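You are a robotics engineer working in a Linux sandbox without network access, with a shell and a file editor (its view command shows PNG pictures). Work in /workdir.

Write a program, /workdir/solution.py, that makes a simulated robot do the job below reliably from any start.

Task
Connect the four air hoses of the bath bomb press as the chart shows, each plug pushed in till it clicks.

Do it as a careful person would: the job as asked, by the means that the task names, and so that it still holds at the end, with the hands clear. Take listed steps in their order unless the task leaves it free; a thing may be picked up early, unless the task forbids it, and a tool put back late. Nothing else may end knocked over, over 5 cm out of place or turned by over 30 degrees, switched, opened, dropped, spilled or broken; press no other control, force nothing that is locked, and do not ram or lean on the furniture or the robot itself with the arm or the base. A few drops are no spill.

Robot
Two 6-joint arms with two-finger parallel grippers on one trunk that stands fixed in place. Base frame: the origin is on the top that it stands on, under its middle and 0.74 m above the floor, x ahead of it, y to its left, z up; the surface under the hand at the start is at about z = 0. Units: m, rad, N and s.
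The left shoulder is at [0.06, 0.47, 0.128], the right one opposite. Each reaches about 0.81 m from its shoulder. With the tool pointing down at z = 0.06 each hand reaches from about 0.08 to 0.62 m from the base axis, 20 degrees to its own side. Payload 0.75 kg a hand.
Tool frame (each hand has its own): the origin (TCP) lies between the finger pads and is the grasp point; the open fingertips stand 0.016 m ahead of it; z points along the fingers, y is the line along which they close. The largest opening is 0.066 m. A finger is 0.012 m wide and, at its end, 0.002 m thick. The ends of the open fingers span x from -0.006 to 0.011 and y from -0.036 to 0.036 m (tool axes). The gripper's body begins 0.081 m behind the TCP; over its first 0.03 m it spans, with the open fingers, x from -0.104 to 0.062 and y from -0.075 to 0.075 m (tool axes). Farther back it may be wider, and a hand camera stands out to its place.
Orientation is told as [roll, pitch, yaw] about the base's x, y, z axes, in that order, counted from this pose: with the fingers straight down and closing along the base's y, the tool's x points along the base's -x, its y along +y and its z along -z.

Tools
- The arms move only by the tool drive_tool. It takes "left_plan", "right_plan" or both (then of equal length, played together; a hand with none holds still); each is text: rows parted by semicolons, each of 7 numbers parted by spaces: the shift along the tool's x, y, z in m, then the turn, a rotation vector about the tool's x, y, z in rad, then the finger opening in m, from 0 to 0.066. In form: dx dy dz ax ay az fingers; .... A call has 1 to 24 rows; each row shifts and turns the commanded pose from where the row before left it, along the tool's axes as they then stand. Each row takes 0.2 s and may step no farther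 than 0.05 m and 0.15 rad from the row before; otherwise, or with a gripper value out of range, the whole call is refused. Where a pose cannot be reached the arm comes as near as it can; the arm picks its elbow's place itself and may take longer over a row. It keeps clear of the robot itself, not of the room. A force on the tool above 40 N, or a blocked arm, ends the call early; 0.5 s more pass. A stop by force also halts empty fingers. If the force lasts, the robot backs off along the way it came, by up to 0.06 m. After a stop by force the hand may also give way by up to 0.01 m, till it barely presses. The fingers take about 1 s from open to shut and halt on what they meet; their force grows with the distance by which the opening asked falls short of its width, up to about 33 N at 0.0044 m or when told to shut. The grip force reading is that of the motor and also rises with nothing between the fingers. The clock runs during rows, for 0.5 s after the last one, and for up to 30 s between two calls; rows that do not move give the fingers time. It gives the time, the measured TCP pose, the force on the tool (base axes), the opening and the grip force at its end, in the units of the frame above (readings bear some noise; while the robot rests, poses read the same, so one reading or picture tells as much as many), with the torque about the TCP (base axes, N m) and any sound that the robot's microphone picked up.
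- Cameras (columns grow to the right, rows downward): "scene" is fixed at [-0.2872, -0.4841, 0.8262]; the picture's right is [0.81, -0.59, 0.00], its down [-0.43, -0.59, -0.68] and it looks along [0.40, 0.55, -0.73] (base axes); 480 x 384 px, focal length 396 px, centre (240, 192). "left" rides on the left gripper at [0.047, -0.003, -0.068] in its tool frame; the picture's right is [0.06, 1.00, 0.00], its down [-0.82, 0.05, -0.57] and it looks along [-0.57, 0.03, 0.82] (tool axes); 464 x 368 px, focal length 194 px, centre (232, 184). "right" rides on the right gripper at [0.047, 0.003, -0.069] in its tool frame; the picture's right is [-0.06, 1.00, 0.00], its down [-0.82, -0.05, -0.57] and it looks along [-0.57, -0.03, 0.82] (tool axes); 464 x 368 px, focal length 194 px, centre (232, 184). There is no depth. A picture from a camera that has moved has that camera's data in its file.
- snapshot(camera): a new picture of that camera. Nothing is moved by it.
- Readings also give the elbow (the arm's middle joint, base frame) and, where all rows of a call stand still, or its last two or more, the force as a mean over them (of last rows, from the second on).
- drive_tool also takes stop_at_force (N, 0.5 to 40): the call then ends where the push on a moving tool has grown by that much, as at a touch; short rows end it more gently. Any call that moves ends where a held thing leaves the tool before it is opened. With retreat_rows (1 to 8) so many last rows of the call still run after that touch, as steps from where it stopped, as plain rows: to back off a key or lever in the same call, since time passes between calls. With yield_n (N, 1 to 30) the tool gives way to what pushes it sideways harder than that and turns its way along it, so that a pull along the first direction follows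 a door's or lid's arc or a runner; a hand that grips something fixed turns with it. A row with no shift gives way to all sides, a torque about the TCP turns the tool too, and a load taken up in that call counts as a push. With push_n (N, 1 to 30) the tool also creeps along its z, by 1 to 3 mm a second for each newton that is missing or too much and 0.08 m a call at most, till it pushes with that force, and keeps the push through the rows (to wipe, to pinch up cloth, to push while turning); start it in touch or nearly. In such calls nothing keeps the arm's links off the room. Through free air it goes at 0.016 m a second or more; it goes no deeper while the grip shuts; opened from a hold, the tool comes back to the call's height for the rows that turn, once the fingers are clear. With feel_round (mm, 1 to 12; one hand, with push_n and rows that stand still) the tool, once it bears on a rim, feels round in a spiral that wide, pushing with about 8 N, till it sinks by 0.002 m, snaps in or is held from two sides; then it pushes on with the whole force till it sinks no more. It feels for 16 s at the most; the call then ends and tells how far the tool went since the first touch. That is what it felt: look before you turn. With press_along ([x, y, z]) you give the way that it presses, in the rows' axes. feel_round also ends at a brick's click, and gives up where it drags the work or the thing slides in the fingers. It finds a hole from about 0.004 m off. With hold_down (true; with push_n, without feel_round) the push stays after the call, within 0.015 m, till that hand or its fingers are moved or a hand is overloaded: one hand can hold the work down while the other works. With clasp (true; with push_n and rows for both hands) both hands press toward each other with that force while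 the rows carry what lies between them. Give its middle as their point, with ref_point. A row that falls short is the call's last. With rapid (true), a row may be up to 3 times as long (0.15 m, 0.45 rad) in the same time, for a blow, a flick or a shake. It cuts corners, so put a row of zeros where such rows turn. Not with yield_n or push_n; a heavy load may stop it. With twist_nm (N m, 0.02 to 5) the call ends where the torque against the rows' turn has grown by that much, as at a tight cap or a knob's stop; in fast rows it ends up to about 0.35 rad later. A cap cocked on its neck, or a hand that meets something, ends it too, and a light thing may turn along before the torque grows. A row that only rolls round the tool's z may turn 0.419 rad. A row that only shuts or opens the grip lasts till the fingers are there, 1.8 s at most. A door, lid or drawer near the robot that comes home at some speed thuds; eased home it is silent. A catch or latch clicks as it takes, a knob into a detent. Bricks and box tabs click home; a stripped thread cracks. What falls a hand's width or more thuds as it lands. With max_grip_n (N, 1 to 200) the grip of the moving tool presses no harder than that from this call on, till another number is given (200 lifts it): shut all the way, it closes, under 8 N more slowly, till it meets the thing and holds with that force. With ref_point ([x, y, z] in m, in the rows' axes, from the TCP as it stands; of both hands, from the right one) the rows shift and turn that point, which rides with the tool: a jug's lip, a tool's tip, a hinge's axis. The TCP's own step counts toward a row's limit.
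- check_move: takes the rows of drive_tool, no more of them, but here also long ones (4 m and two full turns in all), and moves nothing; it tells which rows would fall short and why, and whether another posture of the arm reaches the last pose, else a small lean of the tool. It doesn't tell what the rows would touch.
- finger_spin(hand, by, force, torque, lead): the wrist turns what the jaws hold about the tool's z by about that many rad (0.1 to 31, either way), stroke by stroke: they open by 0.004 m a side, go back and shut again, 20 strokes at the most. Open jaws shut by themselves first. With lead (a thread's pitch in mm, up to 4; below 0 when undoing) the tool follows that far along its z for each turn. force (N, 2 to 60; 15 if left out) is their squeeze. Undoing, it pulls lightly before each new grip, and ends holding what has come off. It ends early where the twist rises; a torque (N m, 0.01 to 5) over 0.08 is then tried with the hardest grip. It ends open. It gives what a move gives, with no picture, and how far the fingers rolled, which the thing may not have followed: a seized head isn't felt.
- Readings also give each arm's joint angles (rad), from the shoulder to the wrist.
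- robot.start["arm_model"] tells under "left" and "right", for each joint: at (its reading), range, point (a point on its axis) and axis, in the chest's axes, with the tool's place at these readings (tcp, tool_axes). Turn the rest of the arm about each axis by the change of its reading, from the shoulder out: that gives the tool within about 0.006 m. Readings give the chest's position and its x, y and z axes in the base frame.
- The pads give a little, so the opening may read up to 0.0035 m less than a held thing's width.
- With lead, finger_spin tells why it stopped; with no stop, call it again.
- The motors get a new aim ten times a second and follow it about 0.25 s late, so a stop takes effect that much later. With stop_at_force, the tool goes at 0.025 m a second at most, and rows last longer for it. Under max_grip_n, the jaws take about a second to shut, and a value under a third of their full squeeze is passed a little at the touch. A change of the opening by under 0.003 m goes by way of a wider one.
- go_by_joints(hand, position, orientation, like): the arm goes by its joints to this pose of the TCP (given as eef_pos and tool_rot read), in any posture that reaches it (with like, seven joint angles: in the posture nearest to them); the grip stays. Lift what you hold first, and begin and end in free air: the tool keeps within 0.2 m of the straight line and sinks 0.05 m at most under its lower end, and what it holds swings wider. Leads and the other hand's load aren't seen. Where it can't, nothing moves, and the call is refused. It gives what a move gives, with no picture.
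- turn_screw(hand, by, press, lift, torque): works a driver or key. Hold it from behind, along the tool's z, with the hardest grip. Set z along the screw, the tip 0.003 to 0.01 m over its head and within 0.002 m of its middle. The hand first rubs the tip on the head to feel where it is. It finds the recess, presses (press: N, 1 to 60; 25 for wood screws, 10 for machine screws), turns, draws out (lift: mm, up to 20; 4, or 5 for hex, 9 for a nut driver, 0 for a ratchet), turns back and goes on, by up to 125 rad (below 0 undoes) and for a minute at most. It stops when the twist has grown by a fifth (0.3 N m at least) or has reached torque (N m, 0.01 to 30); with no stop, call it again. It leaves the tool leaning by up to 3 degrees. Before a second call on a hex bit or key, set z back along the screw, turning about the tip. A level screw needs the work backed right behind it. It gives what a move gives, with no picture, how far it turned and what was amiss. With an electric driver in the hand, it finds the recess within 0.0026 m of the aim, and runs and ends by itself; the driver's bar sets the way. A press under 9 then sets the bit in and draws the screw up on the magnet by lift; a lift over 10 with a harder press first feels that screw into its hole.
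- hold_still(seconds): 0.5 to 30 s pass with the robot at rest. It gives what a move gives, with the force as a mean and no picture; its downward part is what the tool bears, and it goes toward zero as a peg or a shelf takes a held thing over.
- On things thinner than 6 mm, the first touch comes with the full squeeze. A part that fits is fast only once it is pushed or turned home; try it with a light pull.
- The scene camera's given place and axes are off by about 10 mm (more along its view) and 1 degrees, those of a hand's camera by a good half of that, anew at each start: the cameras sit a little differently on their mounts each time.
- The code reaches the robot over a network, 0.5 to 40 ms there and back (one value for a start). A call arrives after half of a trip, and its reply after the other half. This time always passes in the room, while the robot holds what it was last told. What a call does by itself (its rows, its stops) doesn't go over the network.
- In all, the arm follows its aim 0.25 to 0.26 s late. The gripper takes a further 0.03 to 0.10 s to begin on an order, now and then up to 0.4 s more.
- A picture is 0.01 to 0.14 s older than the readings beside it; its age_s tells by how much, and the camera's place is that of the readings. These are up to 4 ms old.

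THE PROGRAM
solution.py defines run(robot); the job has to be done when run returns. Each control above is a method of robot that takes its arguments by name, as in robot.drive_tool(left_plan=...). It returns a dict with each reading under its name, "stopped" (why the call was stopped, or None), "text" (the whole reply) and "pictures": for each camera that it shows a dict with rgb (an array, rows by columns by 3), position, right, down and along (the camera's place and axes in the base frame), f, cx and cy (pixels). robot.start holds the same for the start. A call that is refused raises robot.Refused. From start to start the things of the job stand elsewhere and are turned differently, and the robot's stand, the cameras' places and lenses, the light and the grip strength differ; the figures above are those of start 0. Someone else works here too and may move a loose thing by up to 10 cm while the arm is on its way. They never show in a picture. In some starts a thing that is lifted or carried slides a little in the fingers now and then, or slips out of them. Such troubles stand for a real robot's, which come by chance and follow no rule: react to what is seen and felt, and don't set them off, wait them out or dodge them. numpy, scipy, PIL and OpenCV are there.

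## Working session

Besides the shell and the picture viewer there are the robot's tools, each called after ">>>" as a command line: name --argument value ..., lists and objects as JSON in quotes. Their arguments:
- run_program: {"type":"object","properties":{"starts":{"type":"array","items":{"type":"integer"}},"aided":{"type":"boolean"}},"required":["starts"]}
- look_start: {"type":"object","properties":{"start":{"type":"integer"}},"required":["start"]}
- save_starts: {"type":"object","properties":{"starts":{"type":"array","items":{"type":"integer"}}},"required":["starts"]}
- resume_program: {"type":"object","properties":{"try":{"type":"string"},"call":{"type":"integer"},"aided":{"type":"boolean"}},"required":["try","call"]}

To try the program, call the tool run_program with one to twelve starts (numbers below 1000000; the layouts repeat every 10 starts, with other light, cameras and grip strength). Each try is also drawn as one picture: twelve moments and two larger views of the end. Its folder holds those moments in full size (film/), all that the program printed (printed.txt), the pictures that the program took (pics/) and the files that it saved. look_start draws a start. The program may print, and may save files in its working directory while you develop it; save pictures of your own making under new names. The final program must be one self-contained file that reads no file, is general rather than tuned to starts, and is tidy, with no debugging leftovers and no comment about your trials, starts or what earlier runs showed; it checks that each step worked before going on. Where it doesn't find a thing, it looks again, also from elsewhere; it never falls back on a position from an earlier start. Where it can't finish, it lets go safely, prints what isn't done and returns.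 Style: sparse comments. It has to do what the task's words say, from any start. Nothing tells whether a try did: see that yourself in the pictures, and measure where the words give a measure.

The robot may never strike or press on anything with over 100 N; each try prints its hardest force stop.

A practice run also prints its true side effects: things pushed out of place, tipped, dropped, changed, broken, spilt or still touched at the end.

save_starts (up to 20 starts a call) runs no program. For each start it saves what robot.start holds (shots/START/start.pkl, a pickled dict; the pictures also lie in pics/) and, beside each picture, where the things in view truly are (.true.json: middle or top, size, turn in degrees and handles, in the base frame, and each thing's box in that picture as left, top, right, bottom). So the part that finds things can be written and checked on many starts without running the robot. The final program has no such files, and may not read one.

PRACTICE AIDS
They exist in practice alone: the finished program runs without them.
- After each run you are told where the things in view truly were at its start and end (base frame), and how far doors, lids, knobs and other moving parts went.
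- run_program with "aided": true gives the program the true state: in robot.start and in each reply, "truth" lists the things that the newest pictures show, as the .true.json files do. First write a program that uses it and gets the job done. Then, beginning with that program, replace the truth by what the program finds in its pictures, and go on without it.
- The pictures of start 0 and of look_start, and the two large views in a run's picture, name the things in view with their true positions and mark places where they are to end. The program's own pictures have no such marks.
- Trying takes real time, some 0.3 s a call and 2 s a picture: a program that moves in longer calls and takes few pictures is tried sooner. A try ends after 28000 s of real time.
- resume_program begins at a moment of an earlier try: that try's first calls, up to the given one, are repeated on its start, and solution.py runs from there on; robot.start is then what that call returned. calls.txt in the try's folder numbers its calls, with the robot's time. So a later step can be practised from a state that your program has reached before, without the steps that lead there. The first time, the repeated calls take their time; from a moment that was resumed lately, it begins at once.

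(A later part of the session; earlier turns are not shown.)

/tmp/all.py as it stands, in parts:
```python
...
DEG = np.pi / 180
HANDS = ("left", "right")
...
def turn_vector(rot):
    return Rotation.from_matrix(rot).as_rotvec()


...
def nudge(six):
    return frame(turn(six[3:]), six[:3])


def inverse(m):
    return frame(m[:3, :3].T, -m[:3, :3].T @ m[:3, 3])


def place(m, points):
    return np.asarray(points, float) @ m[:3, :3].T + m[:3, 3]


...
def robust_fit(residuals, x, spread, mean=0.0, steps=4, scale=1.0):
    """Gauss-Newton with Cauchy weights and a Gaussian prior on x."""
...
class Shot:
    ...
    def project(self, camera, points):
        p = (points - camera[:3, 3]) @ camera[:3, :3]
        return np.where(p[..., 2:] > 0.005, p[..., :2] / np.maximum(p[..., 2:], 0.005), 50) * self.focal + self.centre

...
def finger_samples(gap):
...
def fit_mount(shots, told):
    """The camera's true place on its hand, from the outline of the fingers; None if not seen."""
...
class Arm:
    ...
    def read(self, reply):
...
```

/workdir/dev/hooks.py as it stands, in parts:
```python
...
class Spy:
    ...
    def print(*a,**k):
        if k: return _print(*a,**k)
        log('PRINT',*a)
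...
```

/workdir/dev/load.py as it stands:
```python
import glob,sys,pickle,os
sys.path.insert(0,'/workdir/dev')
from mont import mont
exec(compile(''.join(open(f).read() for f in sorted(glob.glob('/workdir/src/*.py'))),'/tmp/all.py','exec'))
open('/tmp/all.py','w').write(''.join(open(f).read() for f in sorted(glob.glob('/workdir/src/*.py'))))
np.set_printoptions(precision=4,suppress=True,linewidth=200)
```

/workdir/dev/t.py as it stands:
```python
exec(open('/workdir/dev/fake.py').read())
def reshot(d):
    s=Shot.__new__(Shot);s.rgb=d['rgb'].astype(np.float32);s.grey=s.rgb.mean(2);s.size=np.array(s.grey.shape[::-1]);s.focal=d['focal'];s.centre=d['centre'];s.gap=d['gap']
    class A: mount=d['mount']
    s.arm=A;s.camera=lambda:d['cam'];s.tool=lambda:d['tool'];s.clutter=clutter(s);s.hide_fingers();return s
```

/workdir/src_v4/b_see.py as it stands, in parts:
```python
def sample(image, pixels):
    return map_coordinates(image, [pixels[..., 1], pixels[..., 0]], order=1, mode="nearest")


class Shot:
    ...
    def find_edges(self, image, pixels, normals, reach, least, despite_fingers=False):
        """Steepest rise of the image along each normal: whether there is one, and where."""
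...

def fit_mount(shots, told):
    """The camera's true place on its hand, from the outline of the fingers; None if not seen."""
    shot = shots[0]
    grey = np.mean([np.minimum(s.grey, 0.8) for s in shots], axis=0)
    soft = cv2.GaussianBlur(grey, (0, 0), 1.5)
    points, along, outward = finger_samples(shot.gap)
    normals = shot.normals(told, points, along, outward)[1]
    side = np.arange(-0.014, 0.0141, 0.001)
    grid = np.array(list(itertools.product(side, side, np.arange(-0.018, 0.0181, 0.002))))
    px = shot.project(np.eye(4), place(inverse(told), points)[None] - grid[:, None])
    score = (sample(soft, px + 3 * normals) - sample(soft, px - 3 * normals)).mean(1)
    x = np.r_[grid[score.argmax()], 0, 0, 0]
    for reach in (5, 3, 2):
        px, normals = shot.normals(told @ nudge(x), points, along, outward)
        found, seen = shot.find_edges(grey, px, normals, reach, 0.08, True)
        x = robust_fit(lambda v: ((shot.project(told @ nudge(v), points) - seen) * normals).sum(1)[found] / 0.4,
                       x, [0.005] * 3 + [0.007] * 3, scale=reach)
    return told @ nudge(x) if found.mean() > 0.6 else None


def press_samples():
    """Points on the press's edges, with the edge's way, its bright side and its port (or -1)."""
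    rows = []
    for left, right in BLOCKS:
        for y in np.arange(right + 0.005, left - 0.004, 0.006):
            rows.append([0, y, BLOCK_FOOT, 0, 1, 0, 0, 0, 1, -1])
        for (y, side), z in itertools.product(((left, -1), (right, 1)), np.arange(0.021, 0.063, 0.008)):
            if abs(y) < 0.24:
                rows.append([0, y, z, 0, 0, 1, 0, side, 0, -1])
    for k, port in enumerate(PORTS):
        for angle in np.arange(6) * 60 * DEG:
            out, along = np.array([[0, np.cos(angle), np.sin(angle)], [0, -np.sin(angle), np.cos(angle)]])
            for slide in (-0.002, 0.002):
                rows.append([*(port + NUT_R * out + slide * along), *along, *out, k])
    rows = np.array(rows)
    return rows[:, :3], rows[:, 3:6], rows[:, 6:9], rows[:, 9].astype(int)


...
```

```bash
cd /workdir; cat dev/fake.py; ls runs | tr '\n' ' '; cat > dev/mount.py <<'E'
exec(open('/workdir/dev/t.py').read())
import glob,pickle,sys
np.set_printoptions(precision=1,suppress=True,linewidth=200)
rows=[]
for d in sorted(glob.glob('/workdir/runs/02[2-9]_*')+glob.glob('/workdir/runs/019_*')+glob.glob('/workdir/runs/02[01]_*')):
    try: SH=pickle.load(open(d+'/shots.pkl','rb'))
    except Exception as e: continue
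    if len(SH)<15: continue
    for k,h in enumerate(HANDS):
        own=[reshot(s) for s in SH[7*k:7*k+7]]
        told=SH[7*k]['mount']
        m=fit_mount(own,told)
        used=[s['mount'] for s in SH[14:] if s['hand']==h]
        e=None if m is None else np.r_[(inverse(told)@m)[:3,3]*1e3,turn_vector((inverse(told)@m)[:3,:3])/DEG]
        print(d[-12:],h,e,'told',told[:3,3]*1e3,'fit',None if m is None else m[:3,3]*1e3, own[0].focal)
E
python3 dev/mount.py
```

```text
exec(open('/workdir/dev/load.py').read())
class Fake:
    class Refused(Exception): pass
    start=pickle.load(open('/workdir/shots/6/start.pkl','rb'))
    def check_move(s,**k): return {}
002_start1 003_start0 004_start0 004_start2 005_start1 005_start3 006_start2 007_start10 007_start15 007_start7 008_start2 009_start6 010_start6 011_start6 012_start6 013_start6 014_start6 015_start0 015_start1 015_start2 015_start3 015_start4 015_start5 016_start2 017_start2 018_start1 018_start2 018_start4 018_start6 018_start7 018_start8 018_start9 019_start20 019_start21 019_start22 019_start23 019_start24 019_start25 019_start26 019_start27 019_start28 019_start29 020_start0 020_start3 020_start6 020_start8 020_start9 021_start10 021_start13 021_start16 021_start18 021_start19 021_start6 022_start30 022_start31 022_start32 022_start33 022_start34 022_start35 022_start36 022_start37 022_start38 022_start39 023_start40 023_start43 023_start46 023_start48 023_start50 023_start56 024_start60 024_start70 025_start0 025_start10 025_start16 025_start20 025_start30 025_start6 026_start100 026_start110 026_start63 026_start66 026_start68 026_start90 /019_start20 left [-0.5 -7.3 -3.9  0.2  0.4  0.3] told [ 46.1  -3.5 -68.7] fit [ 54.2  -4.5 -67.7] 194.4
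/019_start20 right [ 1.2  2.4 11.   0.2  0.1 -0.2] told [ 47.5   2.5 -67.6] fit [ 39.2   3.2 -60.1] 194.4
/019_start21 left [ 6.6 -5.2 -2.8 -0.3 -0.3  0.1] told [ 47.9  -1.9 -68.6] fit [ 54.1   4.4 -67.8] 194.4
/019_start21 right [-0.4  2.4  4.7  0.3 -0.8  0.3] told [ 46.5   2.8 -67.6] fit [ 41.9   2.1 -65.1] 194.4
/019_start22 left [-1.9  1.1  5.2  0.1  0.1 -0.4] told [ 45.7  -3.3 -68.9] fit [ 41.7  -5.  -65.3] 194.4
/019_start22 right [ 5.7 -7.3 -8.8  0.  -0.3  0.5] told [ 47.1   2.6 -67.5] fit [ 57.7   8.9 -70.5] 194.4
/019_start23 left [ 0.3 -0.  -0.7  0.1  0.4 -0.2] told [ 46.3  -3.4 -68.6] fit [ 46.7  -3.1 -69.2] 194.4
/019_start23 right [ 1.3 -0.4 -4.7 -0.3 -0.2 -0.3] told [ 47.5   2.3 -67.7] fit [ 50.4   3.8 -71.3] 194.4
/019_start24 left [ 3.5 -4.8 -5.9 -0.   0.6 -0.4] told [ 46.8  -1.5 -68.6] fit [ 54.3   1.5 -70.6] 194.4
/019_start24 right [-2.5 -4.8 -9.7 -0.9 -0.2  0.2] told [ 46.7   2.5 -67.5] fit [ 56.3   0.6 -72.7] 194.4
/019_start25 left [-0.8  6.   8.5 -0.6  0.4  0.1] told [ 47.2  -4.2 -68.8] fit [ 37.4  -4.4 -65.3] 194.4
/019_start25 right [-1.2  1.3 -4.9 -0.2  0.1 -0.2] told [ 47.2   2.7 -67.6] fit [ 49.    1.6 -72.3] 194.4
/019_start26 left [ 4.4 -4.1  5.5 -0.2  0.5 -0.5] told [ 46.4  -4.  -68.6] fit [ 46.8   0.4 -61.8] 194.4
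/019_start26 right [ 0.6  3.2 -7.7 -0.  -0.1  0.1] told [ 47.2   2.5 -67.9] fit [ 49.    3.2 -76.1] 194.4
/019_start27 left [ 1.3  2.1 -3.   0.1  0.5 -0.5] told [ 46.4  -3.4 -68.8] fit [ 46.4  -2.1 -72.5] 194.4
/019_start27 right [ 0.3 -5.2 -2.6  0.2 -0.4  0.4] told [ 47.2   2.6 -67.9] fit [ 53.    3.2 -67. ] 194.4
/019_start28 left [-3.6 -2.8 -7.4 -0.3  0.2  0.2] told [ 45.9  -2.8 -68.7] fit [ 52.2  -6.9 -73.2] 194.4
/019_start28 right [  3.1  -1.9 -18.8   0.3  -0.3  -0.3] told [ 44.1   2.3 -64. ] fit [ 56.3   6.1 -78.3] 194.4
/019_start29 left [-0.9 -2.8  8.1 -0.2 -0.1  0.4] told [ 46.6  -4.1 -68.8] fit [ 44.2  -4.8 -60.6] 194.4
/019_start29 right [-6.2 -0.8 -2.  -0.2 -0.1  0.1] told [ 47.1   3.  -67.5] fit [ 49.3  -3.  -68.6] 194.4
s/020_start0 left [ 3.8 -2.  -4.3  0.4 -0.1 -0. ] told [ 46.9  -1.5 -68.6] fit [ 51.2   2.1 -70.9] 194.4
s/020_start0 right [ 2.8 -1.1 -8.   0.2 -0.5  0.5] told [ 47.    2.6 -68. ] fit [ 52.3   5.7 -73.9] 194.4
s/020_start3 left [-0.8 -3.4 -6.2 -0.5  0.1 -0.3] told [ 47.7  -3.9 -68.6] fit [ 54.   -5.1 -71.7] 194.4
s/020_start3 right [-3.  -0.6 -5.3  0.  -0.6 -0.2] told [ 47.2   3.1 -67.6] fit [ 50.9   0.4 -71.6] 194.4
s/020_start6 left [4.6 1.3 5.6 0.6 0.2 0.2] told [ 46.9  -4.2 -68.8] fit [ 42.9   0.7 -65.1] 194.4
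s/020_start6 right [ 3.5  0.8 -9.5  0.1 -0.4 -0.2] told [ 47.2   3.1 -67.4] fit [ 51.8   7.  -75.7] 194.4
s/020_start8 left [-5.4 -7.1 -1.  -0.3 -0.1 -0.1] told [ 45.6  -2.9 -68.8] fit [ 51.6  -8.6 -65.5] 194.4
s/020_start8 right [ 0.  -1.6 -7.4 -0.4 -0.3 -0.2] told [ 47.2   2.7 -67.8] fit [ 52.7   3.1 -73. ] 194.4
s/020_start9 left [-1.7  2.1 -9.1  0.1  0.   0.1] told [ 48.3  -2.1 -68.4] fit [ 51.7  -4.  -77. ] 194.4
s/020_start9 right [ 4.7  2.   3.2  0.3 -0.   0. ] told [ 46.9   2.8 -67.6] fit [ 43.2   7.3 -66.1] 194.4
/021_start10 left [ 2.3 -0.6 -3.7  0.   0.1 -0.2] told [ 48.2  -4.  -68.7] fit [ 51.   -1.8 -71.4] 194.4
/021_start10 right [ 2.9 -1.9 -2.1 -0.4 -0.1  0.1] told [ 47.1   3.  -67.4] fit [ 49.7   6.1 -68. ] 194.4
/021_start13 left [ 2.6  4.3 -0.5  0.3  0.6  0.4] told [ 48.3  -2.6 -68.9] fit [ 45.3   0.2 -71.7] 194.4
/021_start13 right [-2.4 -4.1 -7.5 -0.5  0.   0.2] told [ 46.6   3.2 -67.9] fit [ 54.3   1.3 -71.7] 194.4
/021_start16 left [ 2.8 -2.3 -4.9 -0.3  0.9 -0.1] told [ 48.2  -2.2 -68.5] fit [ 53.    0.3 -71.1] 194.4
/021_start16 right [ 3.6  5.1 -9.   0.2 -0.1  0.4] told [ 46.7   2.8 -67.8] fit [ 47.6   6.4 -78. ] 194.4
/021_start18 left [-1.7 -1.6  1.5 -0.3  0.7 -0.3] told [ 46.4  -3.9 -69.1] fit [ 46.8  -5.6 -67. ] 194.4
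/021_start18 right [ 0.6 -7.3 -9.3 -0.3  0.3  0.8] told [ 47.1   3.  -68. ] fit [ 58.4   4.4 -71.4] 194.4
/021_start19 left [-6.1 -1.2 -6.3 -0.2  0.3 -0.3] told [ 47.3  -1.9 -68.6] fit [ 51.6  -8.2 -73.1] 194.4
/021_start19 right [ 2.3 -1.   0.9  0.3 -0.4  0.1] told [ 46.8   2.8 -68.2] fit [ 47.    5.1 -66.9] 194.4
s/021_start6 left [4.7 1.3 5.6 0.6 0.2 0.2] told [ 46.9  -4.2 -68.8] fit [ 42.9   0.7 -65. ] 194.4
s/021_start6 right [ 3.6  0.9 -9.5  0.2 -0.4 -0.2] told [ 47.2   3.1 -67.4] fit [ 51.7   7.  -75.7] 194.4
/022_start30 left [ 1.4 -3.6 -1.8 -0.1 -0.3 -0. ] told [ 46.9  -3.9 -68.8] fit [ 51.   -2.7 -68.2] 194.4
/022_start30 right [11.4 -0.3  4.7  0.4 -0.4  0.5] told [ 47.3   3.1 -67.4] fit [ 44.1  14.4 -63.3] 194.4
/022_start31 left [  3.3  -0.2 -13.6  -0.1   0.3  -0.2] told [ 45.9  -2.  -68.7] fit [ 54.1   0.9 -79.7] 194.4
/022_start31 right [-0.7  1.8  7.6 -0.2 -0.3 -0.3] told [ 46.7   2.9 -67.6] fit [ 40.9   1.9 -62.4] 194.4
/022_start32 left [ 2.   5.9  0.2 -0.1  0.  -0.3] told [ 48.6  -2.3 -69. ] fit [ 43.7   0.  -72.2] 194.4
/022_start32 right [ 2.3  0.2 -5.5  0.2 -0.6  0.2] told [ 46.7   3.1 -67.4] fit [ 49.6   5.6 -72.1] 194.4
/022_start33 left [-3.3 -0.5  0.4  0.2 -0.4  0.4] told [ 47.   -1.8 -69. ] fit [ 46.9  -5.1 -68.4] 194.4
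/022_start33 right [-5.  -4.1  1.5  1.  -0.1 -0.3] told [ 46.9   2.3 -67.9] fit [ 49.7  -2.6 -64.3] 194.4
/022_start34 left [-2.  -3.1 -0.5 -0.2  0.3  0.5] told [ 45.8  -1.9 -68.7] fit [ 48.5  -4.1 -67.3] 194.4
/022_start34 right [-2.8 -5.9  3.6  0.3 -0.1 -0.1] told [ 47.    2.2 -67.5] fit [ 49.9  -0.4 -61.1] 194.4
/022_start35 left [ 0.6 -4.1  3.8  0.1 -0.2  0. ] told [ 46.   -3.5 -68.6] fit [ 47.3  -3.  -63.1] 194.4
/022_start35 right [ 0.8 -1.   5.  -0.2 -0.2  0.2] told [ 47.3   2.6 -67.8] fit [ 45.3   3.3 -63.1] 194.4
/022_start36 left [ 6.2  4.  -5.2 -0.3 -0.1 -0.3] told [ 46.3  -3.3 -68.7] fit [ 46.4   2.9 -75.2] 194.4
/022_start36 right [ 1.3 -3.1 -5.9 -0.1 -0.2  0.2] told [ 47.1   2.4 -67.6] fit [ 53.    4.1 -70.6] 194.4
/022_start37 left [-1.4  1.7  6.1 -0.  -0.  -0. ] told [ 46.3  -1.6 -69. ] fit [ 41.3  -2.7 -64.9] 194.4
/022_start37 right [-1.1  0.3 -6.  -0.3 -0.1 -0.3] told [ 46.9   2.6 -67.6] fit [ 50.2   1.7 -72.7] 194.4
/022_start38 left [ 4.3 -3.2 -1.   0.   0.2 -0.3] told [ 48.3  -3.5 -68.8] fit [ 51.7   0.6 -67.7] 194.4
/022_start38 right [ 7.8  6.7  0.7  0.2 -0.   0.5] told [ 47.1   3.4 -67.8] fit [ 40.7  10.9 -71. ] 194.4
/022_start39 left [ 3.6  2.6  4.9  0.8  0.6 -0. ] told [ 46.8  -3.6 -68.7] fit [ 42.1   0.3 -66.2] 194.4
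/022_start39 right [  4.   -0.2 -12.7   0.3  -0.6   0.7] told [ 47.4   2.5 -68. ] fit [ 54.6   6.9 -78.3] 194.4
/023_start40 left [-4.  -0.9 -8.6 -0.2  0.2 -0.2] told [ 46.5  -1.4 -68.4] fit [ 51.9  -5.8 -75. ] 194.4
/023_start40 right [ 3.2  5.4  3.6  0.2 -0.5 -0.8] told [ 46.7   2.3 -67.4] fit [ 40.1   5.1 -67.5] 194.4
/023_start43 left [ 2.3 -6.  -6.2 -0.   0.5  0.1] told [ 47.1  -4.  -69. ] fit [ 55.7  -2.1 -70.6] 194.4
/023_start43 right [ 4.2  4.6 12.7 -0.2  0.1 -0.2] told [ 46.9   3.2 -67.8] fit [ 35.7   6.7 -60.1] 194.4
/023_start46 left [-1.8  6.  -2.3  0.6 -0.  -1.1] told [ 48.3  -2.8 -68.5] fit [ 44.6  -4.4 -73.8] 194.4
/023_start46 right [ 3.  -3.1 -3.8  0.1 -0.3 -0.1] told [ 46.7   3.3 -67.8] fit [ 51.2   6.6 -69.1] 194.4
/023_start48 left [ 0.5 -3.6  2.3  0.   0.  -0.3] told [ 46.7  -4.4 -68.8] fit [ 48.4  -4.  -64.9] 194.4
/023_start48 right [ 6.7 -1.4  5.1 -0.2 -0.2  0.1] told [ 47.3   2.7 -67.5] fit [ 45.1   9.3 -62.5] 194.4
/023_start50 left [ 6.7 -0.9 -7.7 -0.2  0.4 -0.2] told [ 46.2  -3.3 -68.5] fit [ 51.8   3.1 -74.3] 194.4
/023_start50 right [-1.8  0.3  3.2 -0.4 -0.3  0.5] told [ 47.3   2.6 -67.9] fit [ 45.4   0.7 -65.5] 194.4
/023_start56 left [-0.4 -1.5  1.1 -0.5 -0.4  0.1] told [ 47.3  -1.2 -68.7] fit [ 47.9  -1.6 -66.9] 194.4
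/023_start56 right [-3.2 -0.6  4.1  0.3 -0.2  0.4] told [ 46.6   2.5 -67.8] fit [ 45.   -0.9 -64. ] 194.4
/024_start60 left [10.1 -2.8 -1.5 -0.1 -0.2  0.1] told [ 48.5  -3.9 -68.7] fit [ 52.3   6.  -68.3] 194.4
/024_start60 right [-3.   1.7 -7.3 -0.3 -0.6  0.1] told [ 47.    3.4 -67.6] fit [ 50.    0.5 -74.6] 194.4
/024_start70 left [-0.4  1.5  5.8 -0.2  0.1  0. ] told [ 48.5  -2.9 -68.9] fit [ 44.  -3. -65.] 194.4
/024_start70 right [ 1.6  2.5 -0.  -0.1 -0.4 -0. ] told [ 46.8   2.9 -67.5] fit [ 44.6   4.4 -69. ] 194.4
s/025_start0 left [ 3.9 -1.9 -4.3  0.5 -0.1 -0. ] told [ 46.9  -1.5 -68.6] fit [ 51.2   2.1 -71. ] 194.4
s/025_start0 right [ 2.9 -1.1 -8.   0.2 -0.5  0.5] told [ 47.    2.6 -68. ] fit [ 52.3   5.8 -73.9] 194.4
/025_start10 left [ 2.4 -0.6 -3.7  0.1  0.1 -0.2] told [ 48.2  -4.  -68.7] fit [ 50.9  -1.8 -71.4] 194.4
/025_start10 right [ 2.9 -1.8 -2.1 -0.4 -0.1  0.1] told [ 47.1   3.  -67.4] fit [ 49.6   6.  -68.1] 194.4
/025_start16 left [ 2.7 -2.3 -4.9 -0.4  0.9 -0.1] told [ 48.2  -2.2 -68.5] fit [ 53.    0.3 -71.1] 194.4
/025_start16 right [ 3.5  5.1 -9.   0.3 -0.1  0.4] told [ 46.7   2.8 -67.8] fit [ 47.5   6.3 -78.1] 194.4
/025_start20 left [-0.5 -7.3 -3.9  0.2  0.4  0.3] told [ 46.1  -3.5 -68.7] fit [ 54.2  -4.5 -67.7] 194.4
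/025_start20 right [ 1.2  2.5 11.   0.2  0.1 -0.2] told [ 47.5   2.5 -67.6] fit [ 39.2   3.2 -60.1] 194.4
/025_start30 left [ 1.3 -3.6 -1.8 -0.2 -0.3 -0. ] told [ 46.9  -3.9 -68.8] fit [ 51.   -2.8 -68.2] 194.4
/025_start30 right [11.5 -0.2  4.7  0.4 -0.4  0.5] told [ 47.3   3.1 -67.4] fit [ 44.1  14.5 -63.3] 194.4
s/025_start6 left [4.6 1.3 5.6 0.6 0.2 0.2] told [ 46.9  -4.2 -68.8] fit [ 42.9   0.7 -65. ] 194.4
s/025_start6 right [ 3.6  0.9 -9.5  0.2 -0.4 -0.2] told [ 47.2   3.1 -67.4] fit [ 51.7   7.  -75.7] 194.4
026_start100 left [-5.1  2.5  2.2 -0.1  0.3 -0.1] told [ 48.4  -2.3 -68.8] fit [ 44.8  -7.3 -68.4] 194.4
026_start100 right [ 6.1 -1.7 -2.4 -0.2 -0.5  0.5] told [ 46.9   3.2 -67.5] fit [ 49.3   9.5 -68.4] 194.4
026_start110 left [-2.  -4.8  1.3  0.3  0.9 -0. ] told [ 46.6  -1.3 -69.1] fit [ 49.7  -3.5 -65.2] 194.4
026_start110 right [-1.4 -0.9  1.7  0.  -0.1  0. ] told [ 46.6   2.8 -67.7] fit [ 46.5   1.4 -65.8] 194.4
/026_start63 left [ 2.3  2.7 -4.3 -0.3  0.  -0. ] told [ 46.1  -2.3 -68.8] fit [ 46.6  -0.1 -73.9] 194.4
/026_start63 right [-2.5  2.8  0.3 -0.3 -0.6  0.3] told [ 47.1   2.6 -67.4] fit [ 44.7  -0.  -68.8] 194.4
/026_start66 left [ 3.2  0.6 -2.7  0.   0.7 -0.4] told [ 47.2  -3.9 -68.7] fit [ 48.4  -0.8 -71.2] 194.4
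/026_start66 right [ -7.5  -9.  -17.2   0.    0.6  -1.6] told [ 39.9   2.4 -57.1] fit [ 57.6  -4.1 -66. ] 194.4
/026_start68 left [  1.2  -4.1 -14.8  -0.1   0.    0.4] told [ 46.7  -1.6 -67.4] fit [ 58.6  -1.1 -77.2] 194.4
/026_start68 right [-3.5 -1.9  7.  -0.3 -0.6 -0.3] told [ 46.9   3.  -68. ] fit [ 44.7  -0.7 -61.2] 194.4
/026_start90 left [-6.7 -3.   2.8  0.1  0.4  0.5] told [ 47.   -1.6 -68.9] fit [ 47.5  -8.3 -64.8] 194.4
/026_start90 right [ 2.7  1.7  3.9  0.2 -0.2 -0.4] told [ 46.8   2.9 -67.9] fit [ 43.    5.4 -65.7] 194.4
```

```bash
cd /workdir; cat > dev/mount2.py <<'E'
exec(open('/workdir/dev/t.py').read())
import glob,pickle,sys
np.set_printoptions(precision=1,suppress=True,linewidth=200)
tiles=[]
for d,k in (('026_start66',1),('019_start28',1),('026_start68',0),('026_start66',0)):
    SH=pickle.load(open('/workdir/runs/'+d+'/shots.pkl','rb'))
    own=[reshot(s) for s in SH[7*k:7*k+7]]
    told=SH[7*k]['mount']
    m=fit_mount(own,told)
    img=np.clip(np.mean([s.rgb for s in own],0)*220,0,255).astype(np.uint8)[...,::-1]
    img=cv2.resize(img,None,fx=2,fy=2,interpolation=cv2.INTER_CUBIC)
    pts=finger_samples(own[0].gap)[0]
    for mm,c in ((told,(0,0,255)),(m,(0,255,0))):
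        if mm is None: continue
        for p in own[0].project(mm,pts): cv2.circle(img,tuple(((p+.5)*2).round().astype(int)),2,c,-1)
    print(d,own[0].gap)
    tiles.append(img)
cv2.imwrite('/workdir/dev/a.png',np.vstack([np.hstack(tiles[:2]),np.hstack(tiles[2:])]))
E
python3 dev/mount2.py
```

```text
026_start66 0.066
019_start28 0.0661
026_start68 0.0661
026_start66 0.066
```

View /workdir/dev/a.png

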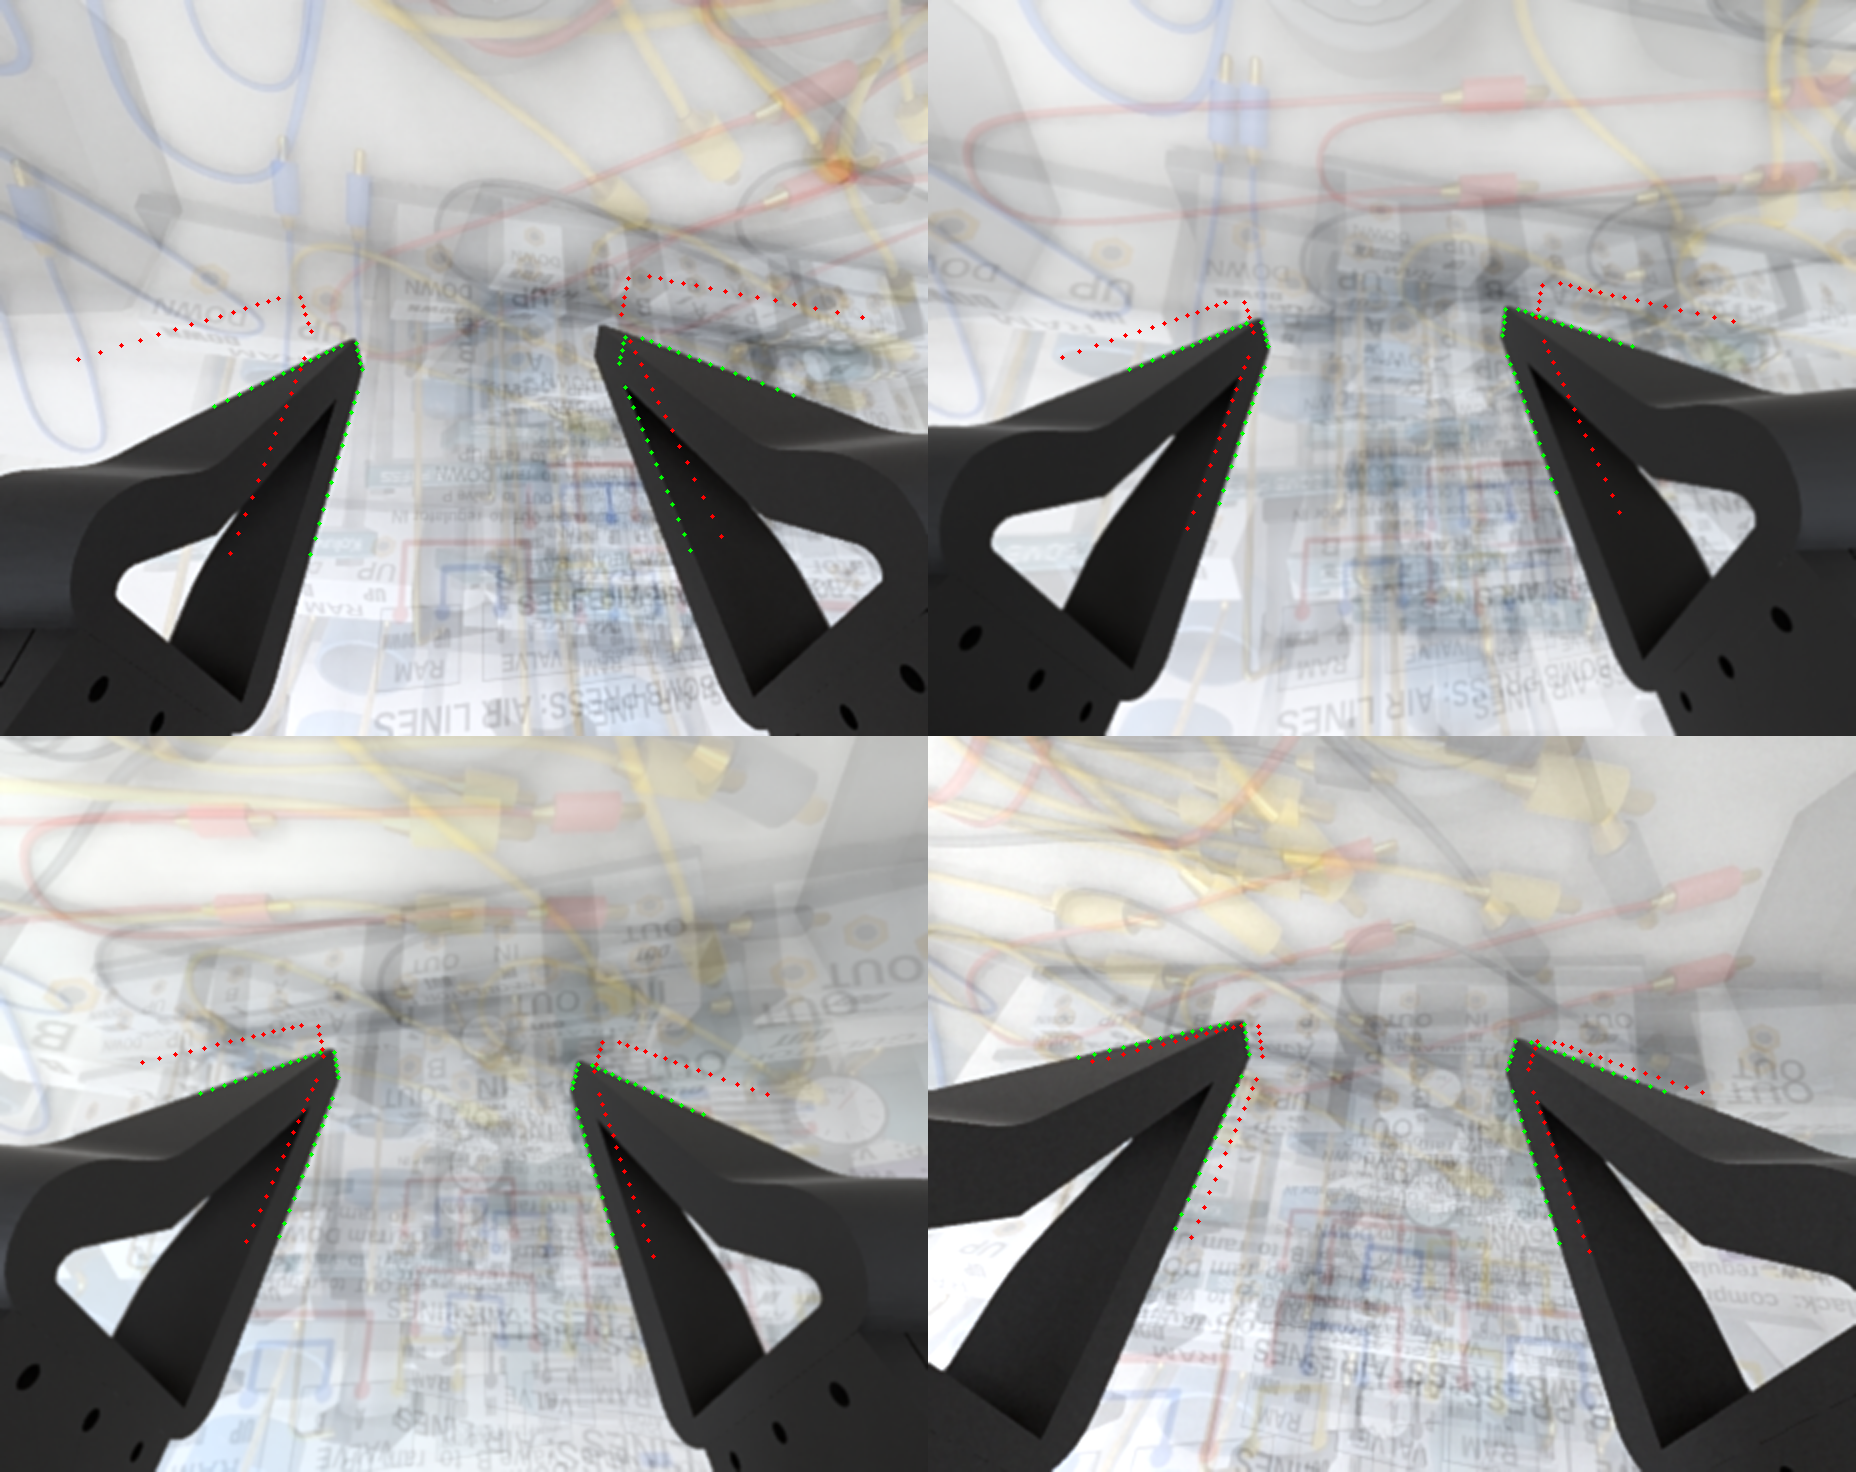

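```bash
cd /workdir; cp -r src src_v5; python3 - <<'E'
p='src/b_see.py';s=open(p).read()
old=s[s.index('def fit_mount('):s.index('def press_samples')]
new='''def fit_mount(shots, told):
    """The camera's true place on its hand, from the outline of the fingers; None if not seen."""
    shot = shots[0]
    grey = np.mean([np.minimum(s.grey, 0.8) for s in shots], axis=0)
    points, along, outward = finger_samples(shot.gap)
    normals = shot.normals(told, points, along, outward)[1]
    x = np.zeros(6)
    for step, count, blur in ((0.002, 12, 3), (0.0007, 5, 1.5)):
        soft, side = cv2.GaussianBlur(grey, (0, 0), blur), step * np.arange(-count, count + 1)
        grid = x[:3] + np.array(list(itertools.product(side, side, 2 * side)))
        px = shot.project(np.eye(4), place(inverse(told), points)[None] - grid[:, None])
        rise = sample(soft, px + 2 * blur * normals) - sample(soft, px - 2 * blur * normals)
        x[:3] = grid[rise.mean(1).argmax()]
    for reach in (5, 3, 2):
        px, normals = shot.normals(told @ nudge(x), points, along, outward)
        found, seen = shot.find_edges(grey, px, normals, reach, 0.08, True)
        x = robust_fit(lambda v: ((shot.project(told @ nudge(v), points) - seen) * normals).sum(1)[found] / 0.4,
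                       x, [0.01] * 3 + [0.007] * 3, scale=reach)
    return told @ nudge(x) if found.mean() > 0.85 else None


'''
open(p,'w').write(s.replace(old,new))
E
cat dev/load.py; cat > dev/mount.py <<'E'
exec(open('/workdir/dev/t.py').read())
import glob,pickle,sys,time
np.set_printoptions(precision=1,suppress=True,linewidth=200)
rows=[]
for d in sorted(glob.glob('/workdir/runs/02[0-9]_*')+glob.glob('/workdir/runs/019_*')):
    try: SH=pickle.load(open(d+'/shots.pkl','rb'))
    except Exception as e: continue
    if len(SH)<15: continue
    for k,h in enumerate(HANDS):
        own=[reshot(s) for s in SH[7*k:7*k+7]]
        told=SH[7*k]['mount'];t=time.time()
        m=fit_mount(own,told);t=time.time()-t
        used=[s['mount'] for s in SH[14:] if s['hand']==h]
        if m is None: print(d,h,None);continue
        e=np.r_[(inverse(used[0])@m)[:3,3]*1e3,turn_vector((inverse(used[0])@m)[:3,:3])/DEG]
        pts,al,ou=finger_samples(own[0].gap);px,n=own[0].normals(m,pts,al,ou)
        grey=np.mean([np.minimum(s.grey,.8) for s in own],0)
        f,seen=own[0].find_edges(grey,px,n,2,.08,True)
        rows.append([*e,f.mean(),np.sqrt((((px-seen)*n).sum(1)[f]**2).mean()),t])
        if np.abs(e).max()>.4 or f.mean()<.97: print(d[-12:],h,e,f.mean(),(inverse(told)@m)[:3,3]*1e3)
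rows=np.array(rows);np.set_printoptions(precision=2);print(len(rows),np.median(np.abs(rows),0),rows.min(0),rows.max(0),sep='\n')
E
python3 dev/mount.py
```

```text
import glob,sys,pickle,os
sys.path.insert(0,'/workdir/dev')
from mont import mont
exec(compile(''.join(open(f).read() for f in sorted(glob.glob('/workdir/src/*.py'))),'/tmp/all.py','exec'))
open('/tmp/all.py','w').write(''.join(open(f).read() for f in sorted(glob.glob('/workdir/src/*.py'))))
np.set_printoptions(precision=4,suppress=True,linewidth=200)Traceback (most recent call last):
  File "/workdir/dev/mount.py", line 15, in <module>
    e=np.r_[(inverse(used[0])@m)[:3,3]*1e3,turn_vector((inverse(used[0])@m)[:3,:3])/DEG]
                     ~~~~^^^
IndexError: list index out of range
```

```bash
cd /workdir; sed -i 's/if s\[.hand.\]==h\]$/if s["hand"]==h] or [m]/' dev/mount.py; python3 dev/mount.py
```

```text
/026_start66 right [ 5.6  2.1 -9.9  0.1 -1.5  1.7] 1.0 [ -2.   -7.  -27.2]
102
[0.01 0.   0.   0.   0.   0.   1.   0.14 0.2 ]
[-0.02 -0.02 -9.94 -0.01 -1.46 -0.    1.    0.1   0.14]
[5.58 2.13 0.01 0.06 0.01 1.73 1.   0.25 0.36]
```

```bash
cd /workdir; cat dev/seg.sh; bash dev/seg.sh 026_start90 60 380 170 | grep -v -e creep -e bear -e guarded | awk '{k=$2$3$4; if ($2=="short") {n++; if (n%8!=1) next}; print}' | head -120
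```

```text
# seg.sh RUN from to
awk -v a=$2 -v b=$3 '$1>=a && $1<=b' /workdir/runs/$1/log.txt | grep -v -e "  short" | cut -c1-${4:-210}
60   at mouth [-1.9  0.3  0.3  0.1  0.2  0.1]
67 HEARD snap
70   pushed True
70 insert True
70 PRINT black plug clicked into regulator IN
108 find #30 black ['0.67(48.0 43.5 7.4 y0 p0.0)'] []
112   pinned None 3 (48.0 43.5 7.4 y0 p0.0)
112 choose None
112 LAY ASIDE
115 DRAW OUT
115 drawn False
115 choose None
115 PRINT black stuck: no plug is within reach
149 find #43 black ['0.58(48.0 43.5 7.4 y0 p0.0)'] []
153   pinned None 3 (48.0 43.5 7.4 y0 p0.0)
153 choose None
153 LAY ASIDE
156 DRAW OUT
156 drawn False
156 choose None
156 PRINT black stuck: no plug is within reach
193 find #56 black ['0.56(48.0 43.5 7.4 y0 p0.0)'] []
196   pinned None 3 (48.0 43.5 7.4 y0 p0.0)
196 choose None
196 LAY ASIDE
199 DRAW OUT
199 drawn False
199 choose None
199 PRINT black stuck: no plug is within reach
235 find #69 black ['0.67(46.5 43.5 7.4 y0 p0.0)'] []
239   pinned None 2 (46.5 43.5 7.4 y0 p0.0)
239 choose None
239 LAY ASIDE
242 DRAW OUT
242 drawn False
242 choose None
242 PRINT black stuck: no plug is within reach
276 find #82 black ['0.62(48.0 42.0 7.4 y0 p0.0)'] []
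280   pinned None 3 (48.0 42.0 7.4 y0 p0.0)
280 choose None
280 LAY ASIDE
283 DRAW OUT
283 drawn False
283 choose None
283 PRINT black stuck: no plug is within reach
320 find #95 black ['0.56(48.0 43.5 7.4 y180 p0.0)'] []
320   pinned None 23 (48.0 43.5 7.4 y180 p0.0)
320 choose None
320 LAY ASIDE
327 take left (91.7 49.4 3.0 y-172 p0.0) 180 0 hose 2.1
329   hose #97 0.97 (91.7 49.4 3.0 y-172 p0.0)
331   hose #98 0.96 (91.7 49.4 3.0 y-172 p0.0)
333   room 0.00 [0. 0.] 20.0
340 pick (x4.4 y1.2 z14.9 tilt-0.2 yaw0.3) 0.0024 [ 0.9 -1.9 10.9]
342 set down (159.6 216.6 16.6 y9 p0.0) 0.0021
347 find #99 black ['0.98(117.0 196.5 7.4 y-150 p0.0)'] []
350   pinned None 2 (117.0 196.5 7.4 y-150 p0.0)
352 choose ('left', '(117.0 196.5 7.4 y-150 p0.0)', 0, 0)
352 take left (117.0 196.5 7.4 y-150 p0.0) 0 25 plug 4.1
355   fit #101 (114.2 193.2 5.9 y-146 p0.7) 0.86 []
355   room 0.00 [0. 0.] 29.8
357   fit #102 (114.7 193.4 6.8 y-145 p1.0) 0.90 []
359   fit #103 (114.6 193.4 6.7 y-146 p1.5) 0.87 []
361 pick (x3.4 y-0.0 z14.9 tilt23.5 yaw0.0) 0.0136 [ 1.9 -1.9  3.4]
365   fit #104 (x3.4 y0.3 z14.0 tilt24.4 yaw-1.2) from (x3.4 y-0.0 z14.9 tilt23.5 yaw0.0) (215.2 235.8 44.9 y-0 p-0.8) 0.90 []
365   port [ 1.3  0.3 -0.5]
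365   held (x3.4 y0.3 z14.0 tilt24.4 yaw-1.2) 
368   at mouth [-3.  -0.  -0.9  0.3  0.2 -0.1]
377 HEARD snap
380   pushed True
380 insert True
380 PRINT black plug clicked into compressor OUT
```

```bash
cd /workdir; cat dev/pickshots.py; python3 dev/pickshots.py 026_start90:18:31; sed -n 1,30p runs/026_start90/log.txt | cut -c1-250 | grep -v -e creep -e bear
```

```text
exec(open('/workdir/dev/show.py').read().split("if __name__")[0])
ims=[]
for a in sys.argv[1:]:
    run,lo,hi=a.split(':')
    D=pickle.load(open(f'/workdir/runs/{run}/shots.pkl','rb'))
    for i,d in enumerate(D):
        if int(lo)<=int(d['tag'].split()[0])<=int(hi): ims.append(draw(dict(d,tag=f"{run[-2:]} #{i} {d['tag']}",P=None),1,(0,0,464,368)))
print(len(ims));mont(ims[:16],'/workdir/dev/a.png',4)
7
31 press (265.7 11.9 0.0 y1 p0.0) [array([ 0.6,  0. , -0.1, -0.4, -0.1, -4.7]), array([-0.2,  0.6, -0.1, -1.2,  1.3,  6.5])] [array([-0.8,  0.3, -1.1]), array([-0.7,  0.9, -2.5])] {'black': ['0.98(118.5 42.0 7.4 y90 p0.0)', '0.93(78.0 40.5 7.4 y90 p0
35 find #14 black ['0.95(118.5 42.0 7.4 y90 p0.0)', '0.86(76.5 39.0 7.4 y90 p0.0)'] []
39   pinned None 19 (118.5 42.0 7.4 y90 p0.0)
39   pinned None 17 (76.5 39.0 7.4 y90 p0.0)
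41   short left  no clear posture reaches the last pose from here; it does with the tool turned by [-0.244, 0.07, -0.017] rad about the base axes)
42   short left  no clear posture reaches the last pose from here; it does with the tool turned by [-0.244, 0.07, -0.017] rad about the base axes)
44 choose ('left', '(118.5 42.0 7.4 y90 p0.0)', -30, 1)
44 take left (118.5 42.0 7.4 y90 p0.0) -30 25 plug 4.6
46   fit #16 (116.7 42.2 5.6 y90 p0.6) 0.91 []
46   room 0.94 [0. 0.] 39.2
49   fit #17 (116.6 41.5 7.1 y90 p0.2) 0.91 []
52   fit #18 (116.6 41.8 7.0 y90 p0.8) 0.85 []
54 pick (x4.7 y0.0 z15.5 tilt24.3 yaw0.0) 0.014 [-1.6  1.6  7.1]
55 ABOVE high 0.21
56     guarded 36 93.8 [[0.3, -0.6, 3.9]]
58   fit #19 (x3.1 y0.3 z15.3 tilt25.9 yaw0.5) from (x4.7 y0.0 z15.5 tilt24.3 yaw0.0) (220.5 147.0 43.4 y2 p-1.6) 0.97 []
58   port [ 1.   0.  -0.2]
58   held (x3.1 y0.3 z15.3 tilt25.9 yaw0.5) 
60   at mouth [-1.9  0.3  0.3  0.1  0.2  0.1]
```

View /workdir/dev/a.png

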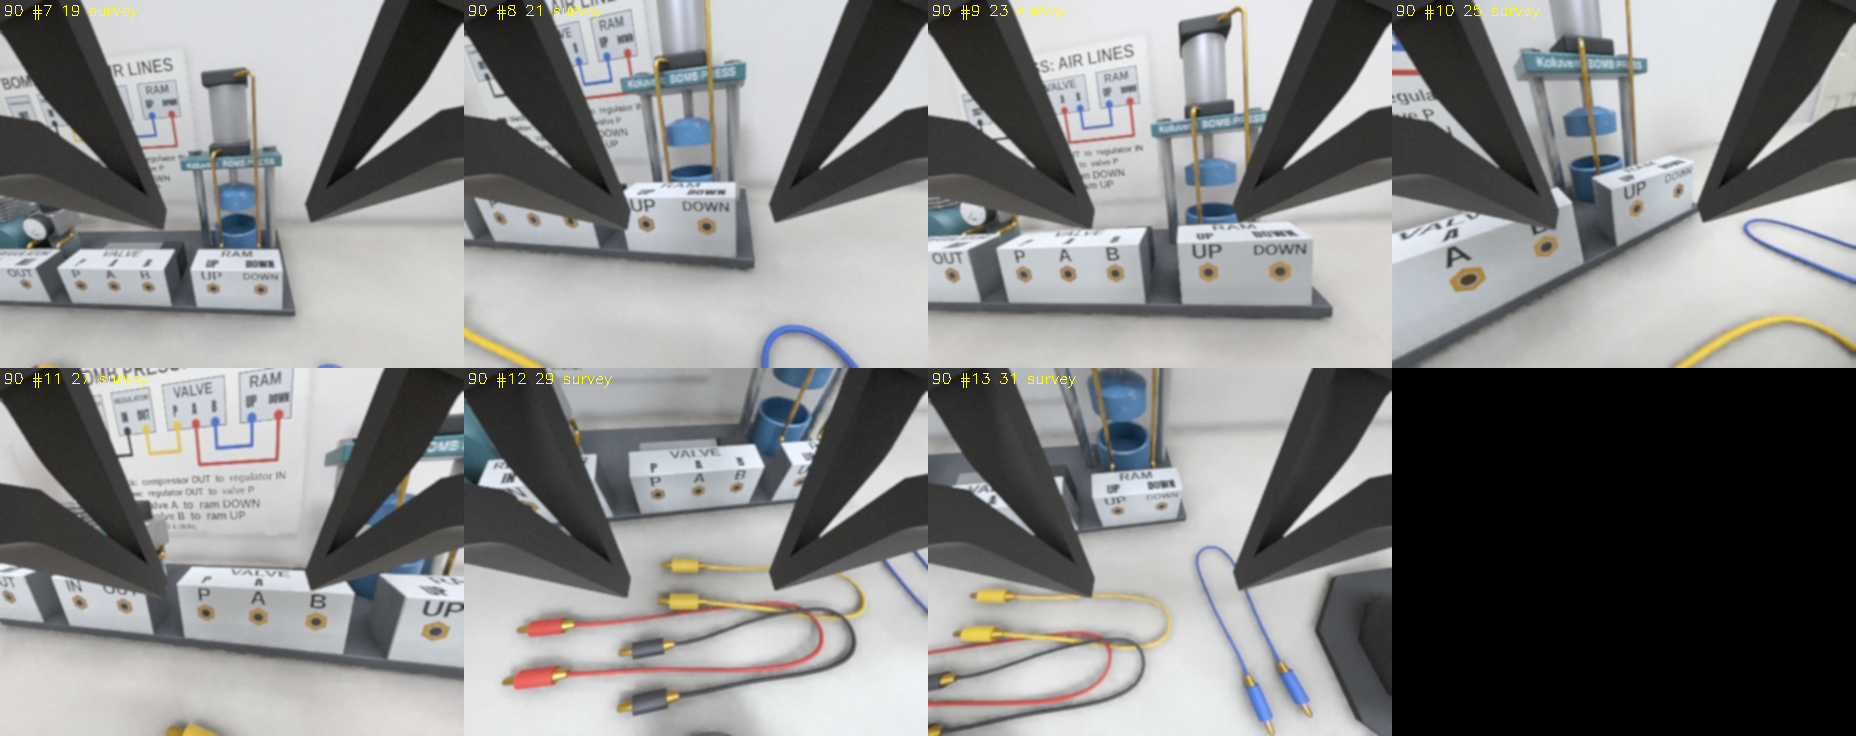

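```bash
cd /workdir; python3 dev/pickshots.py 026_start90:71:112 026_start90:321:330
```

```text
14
```

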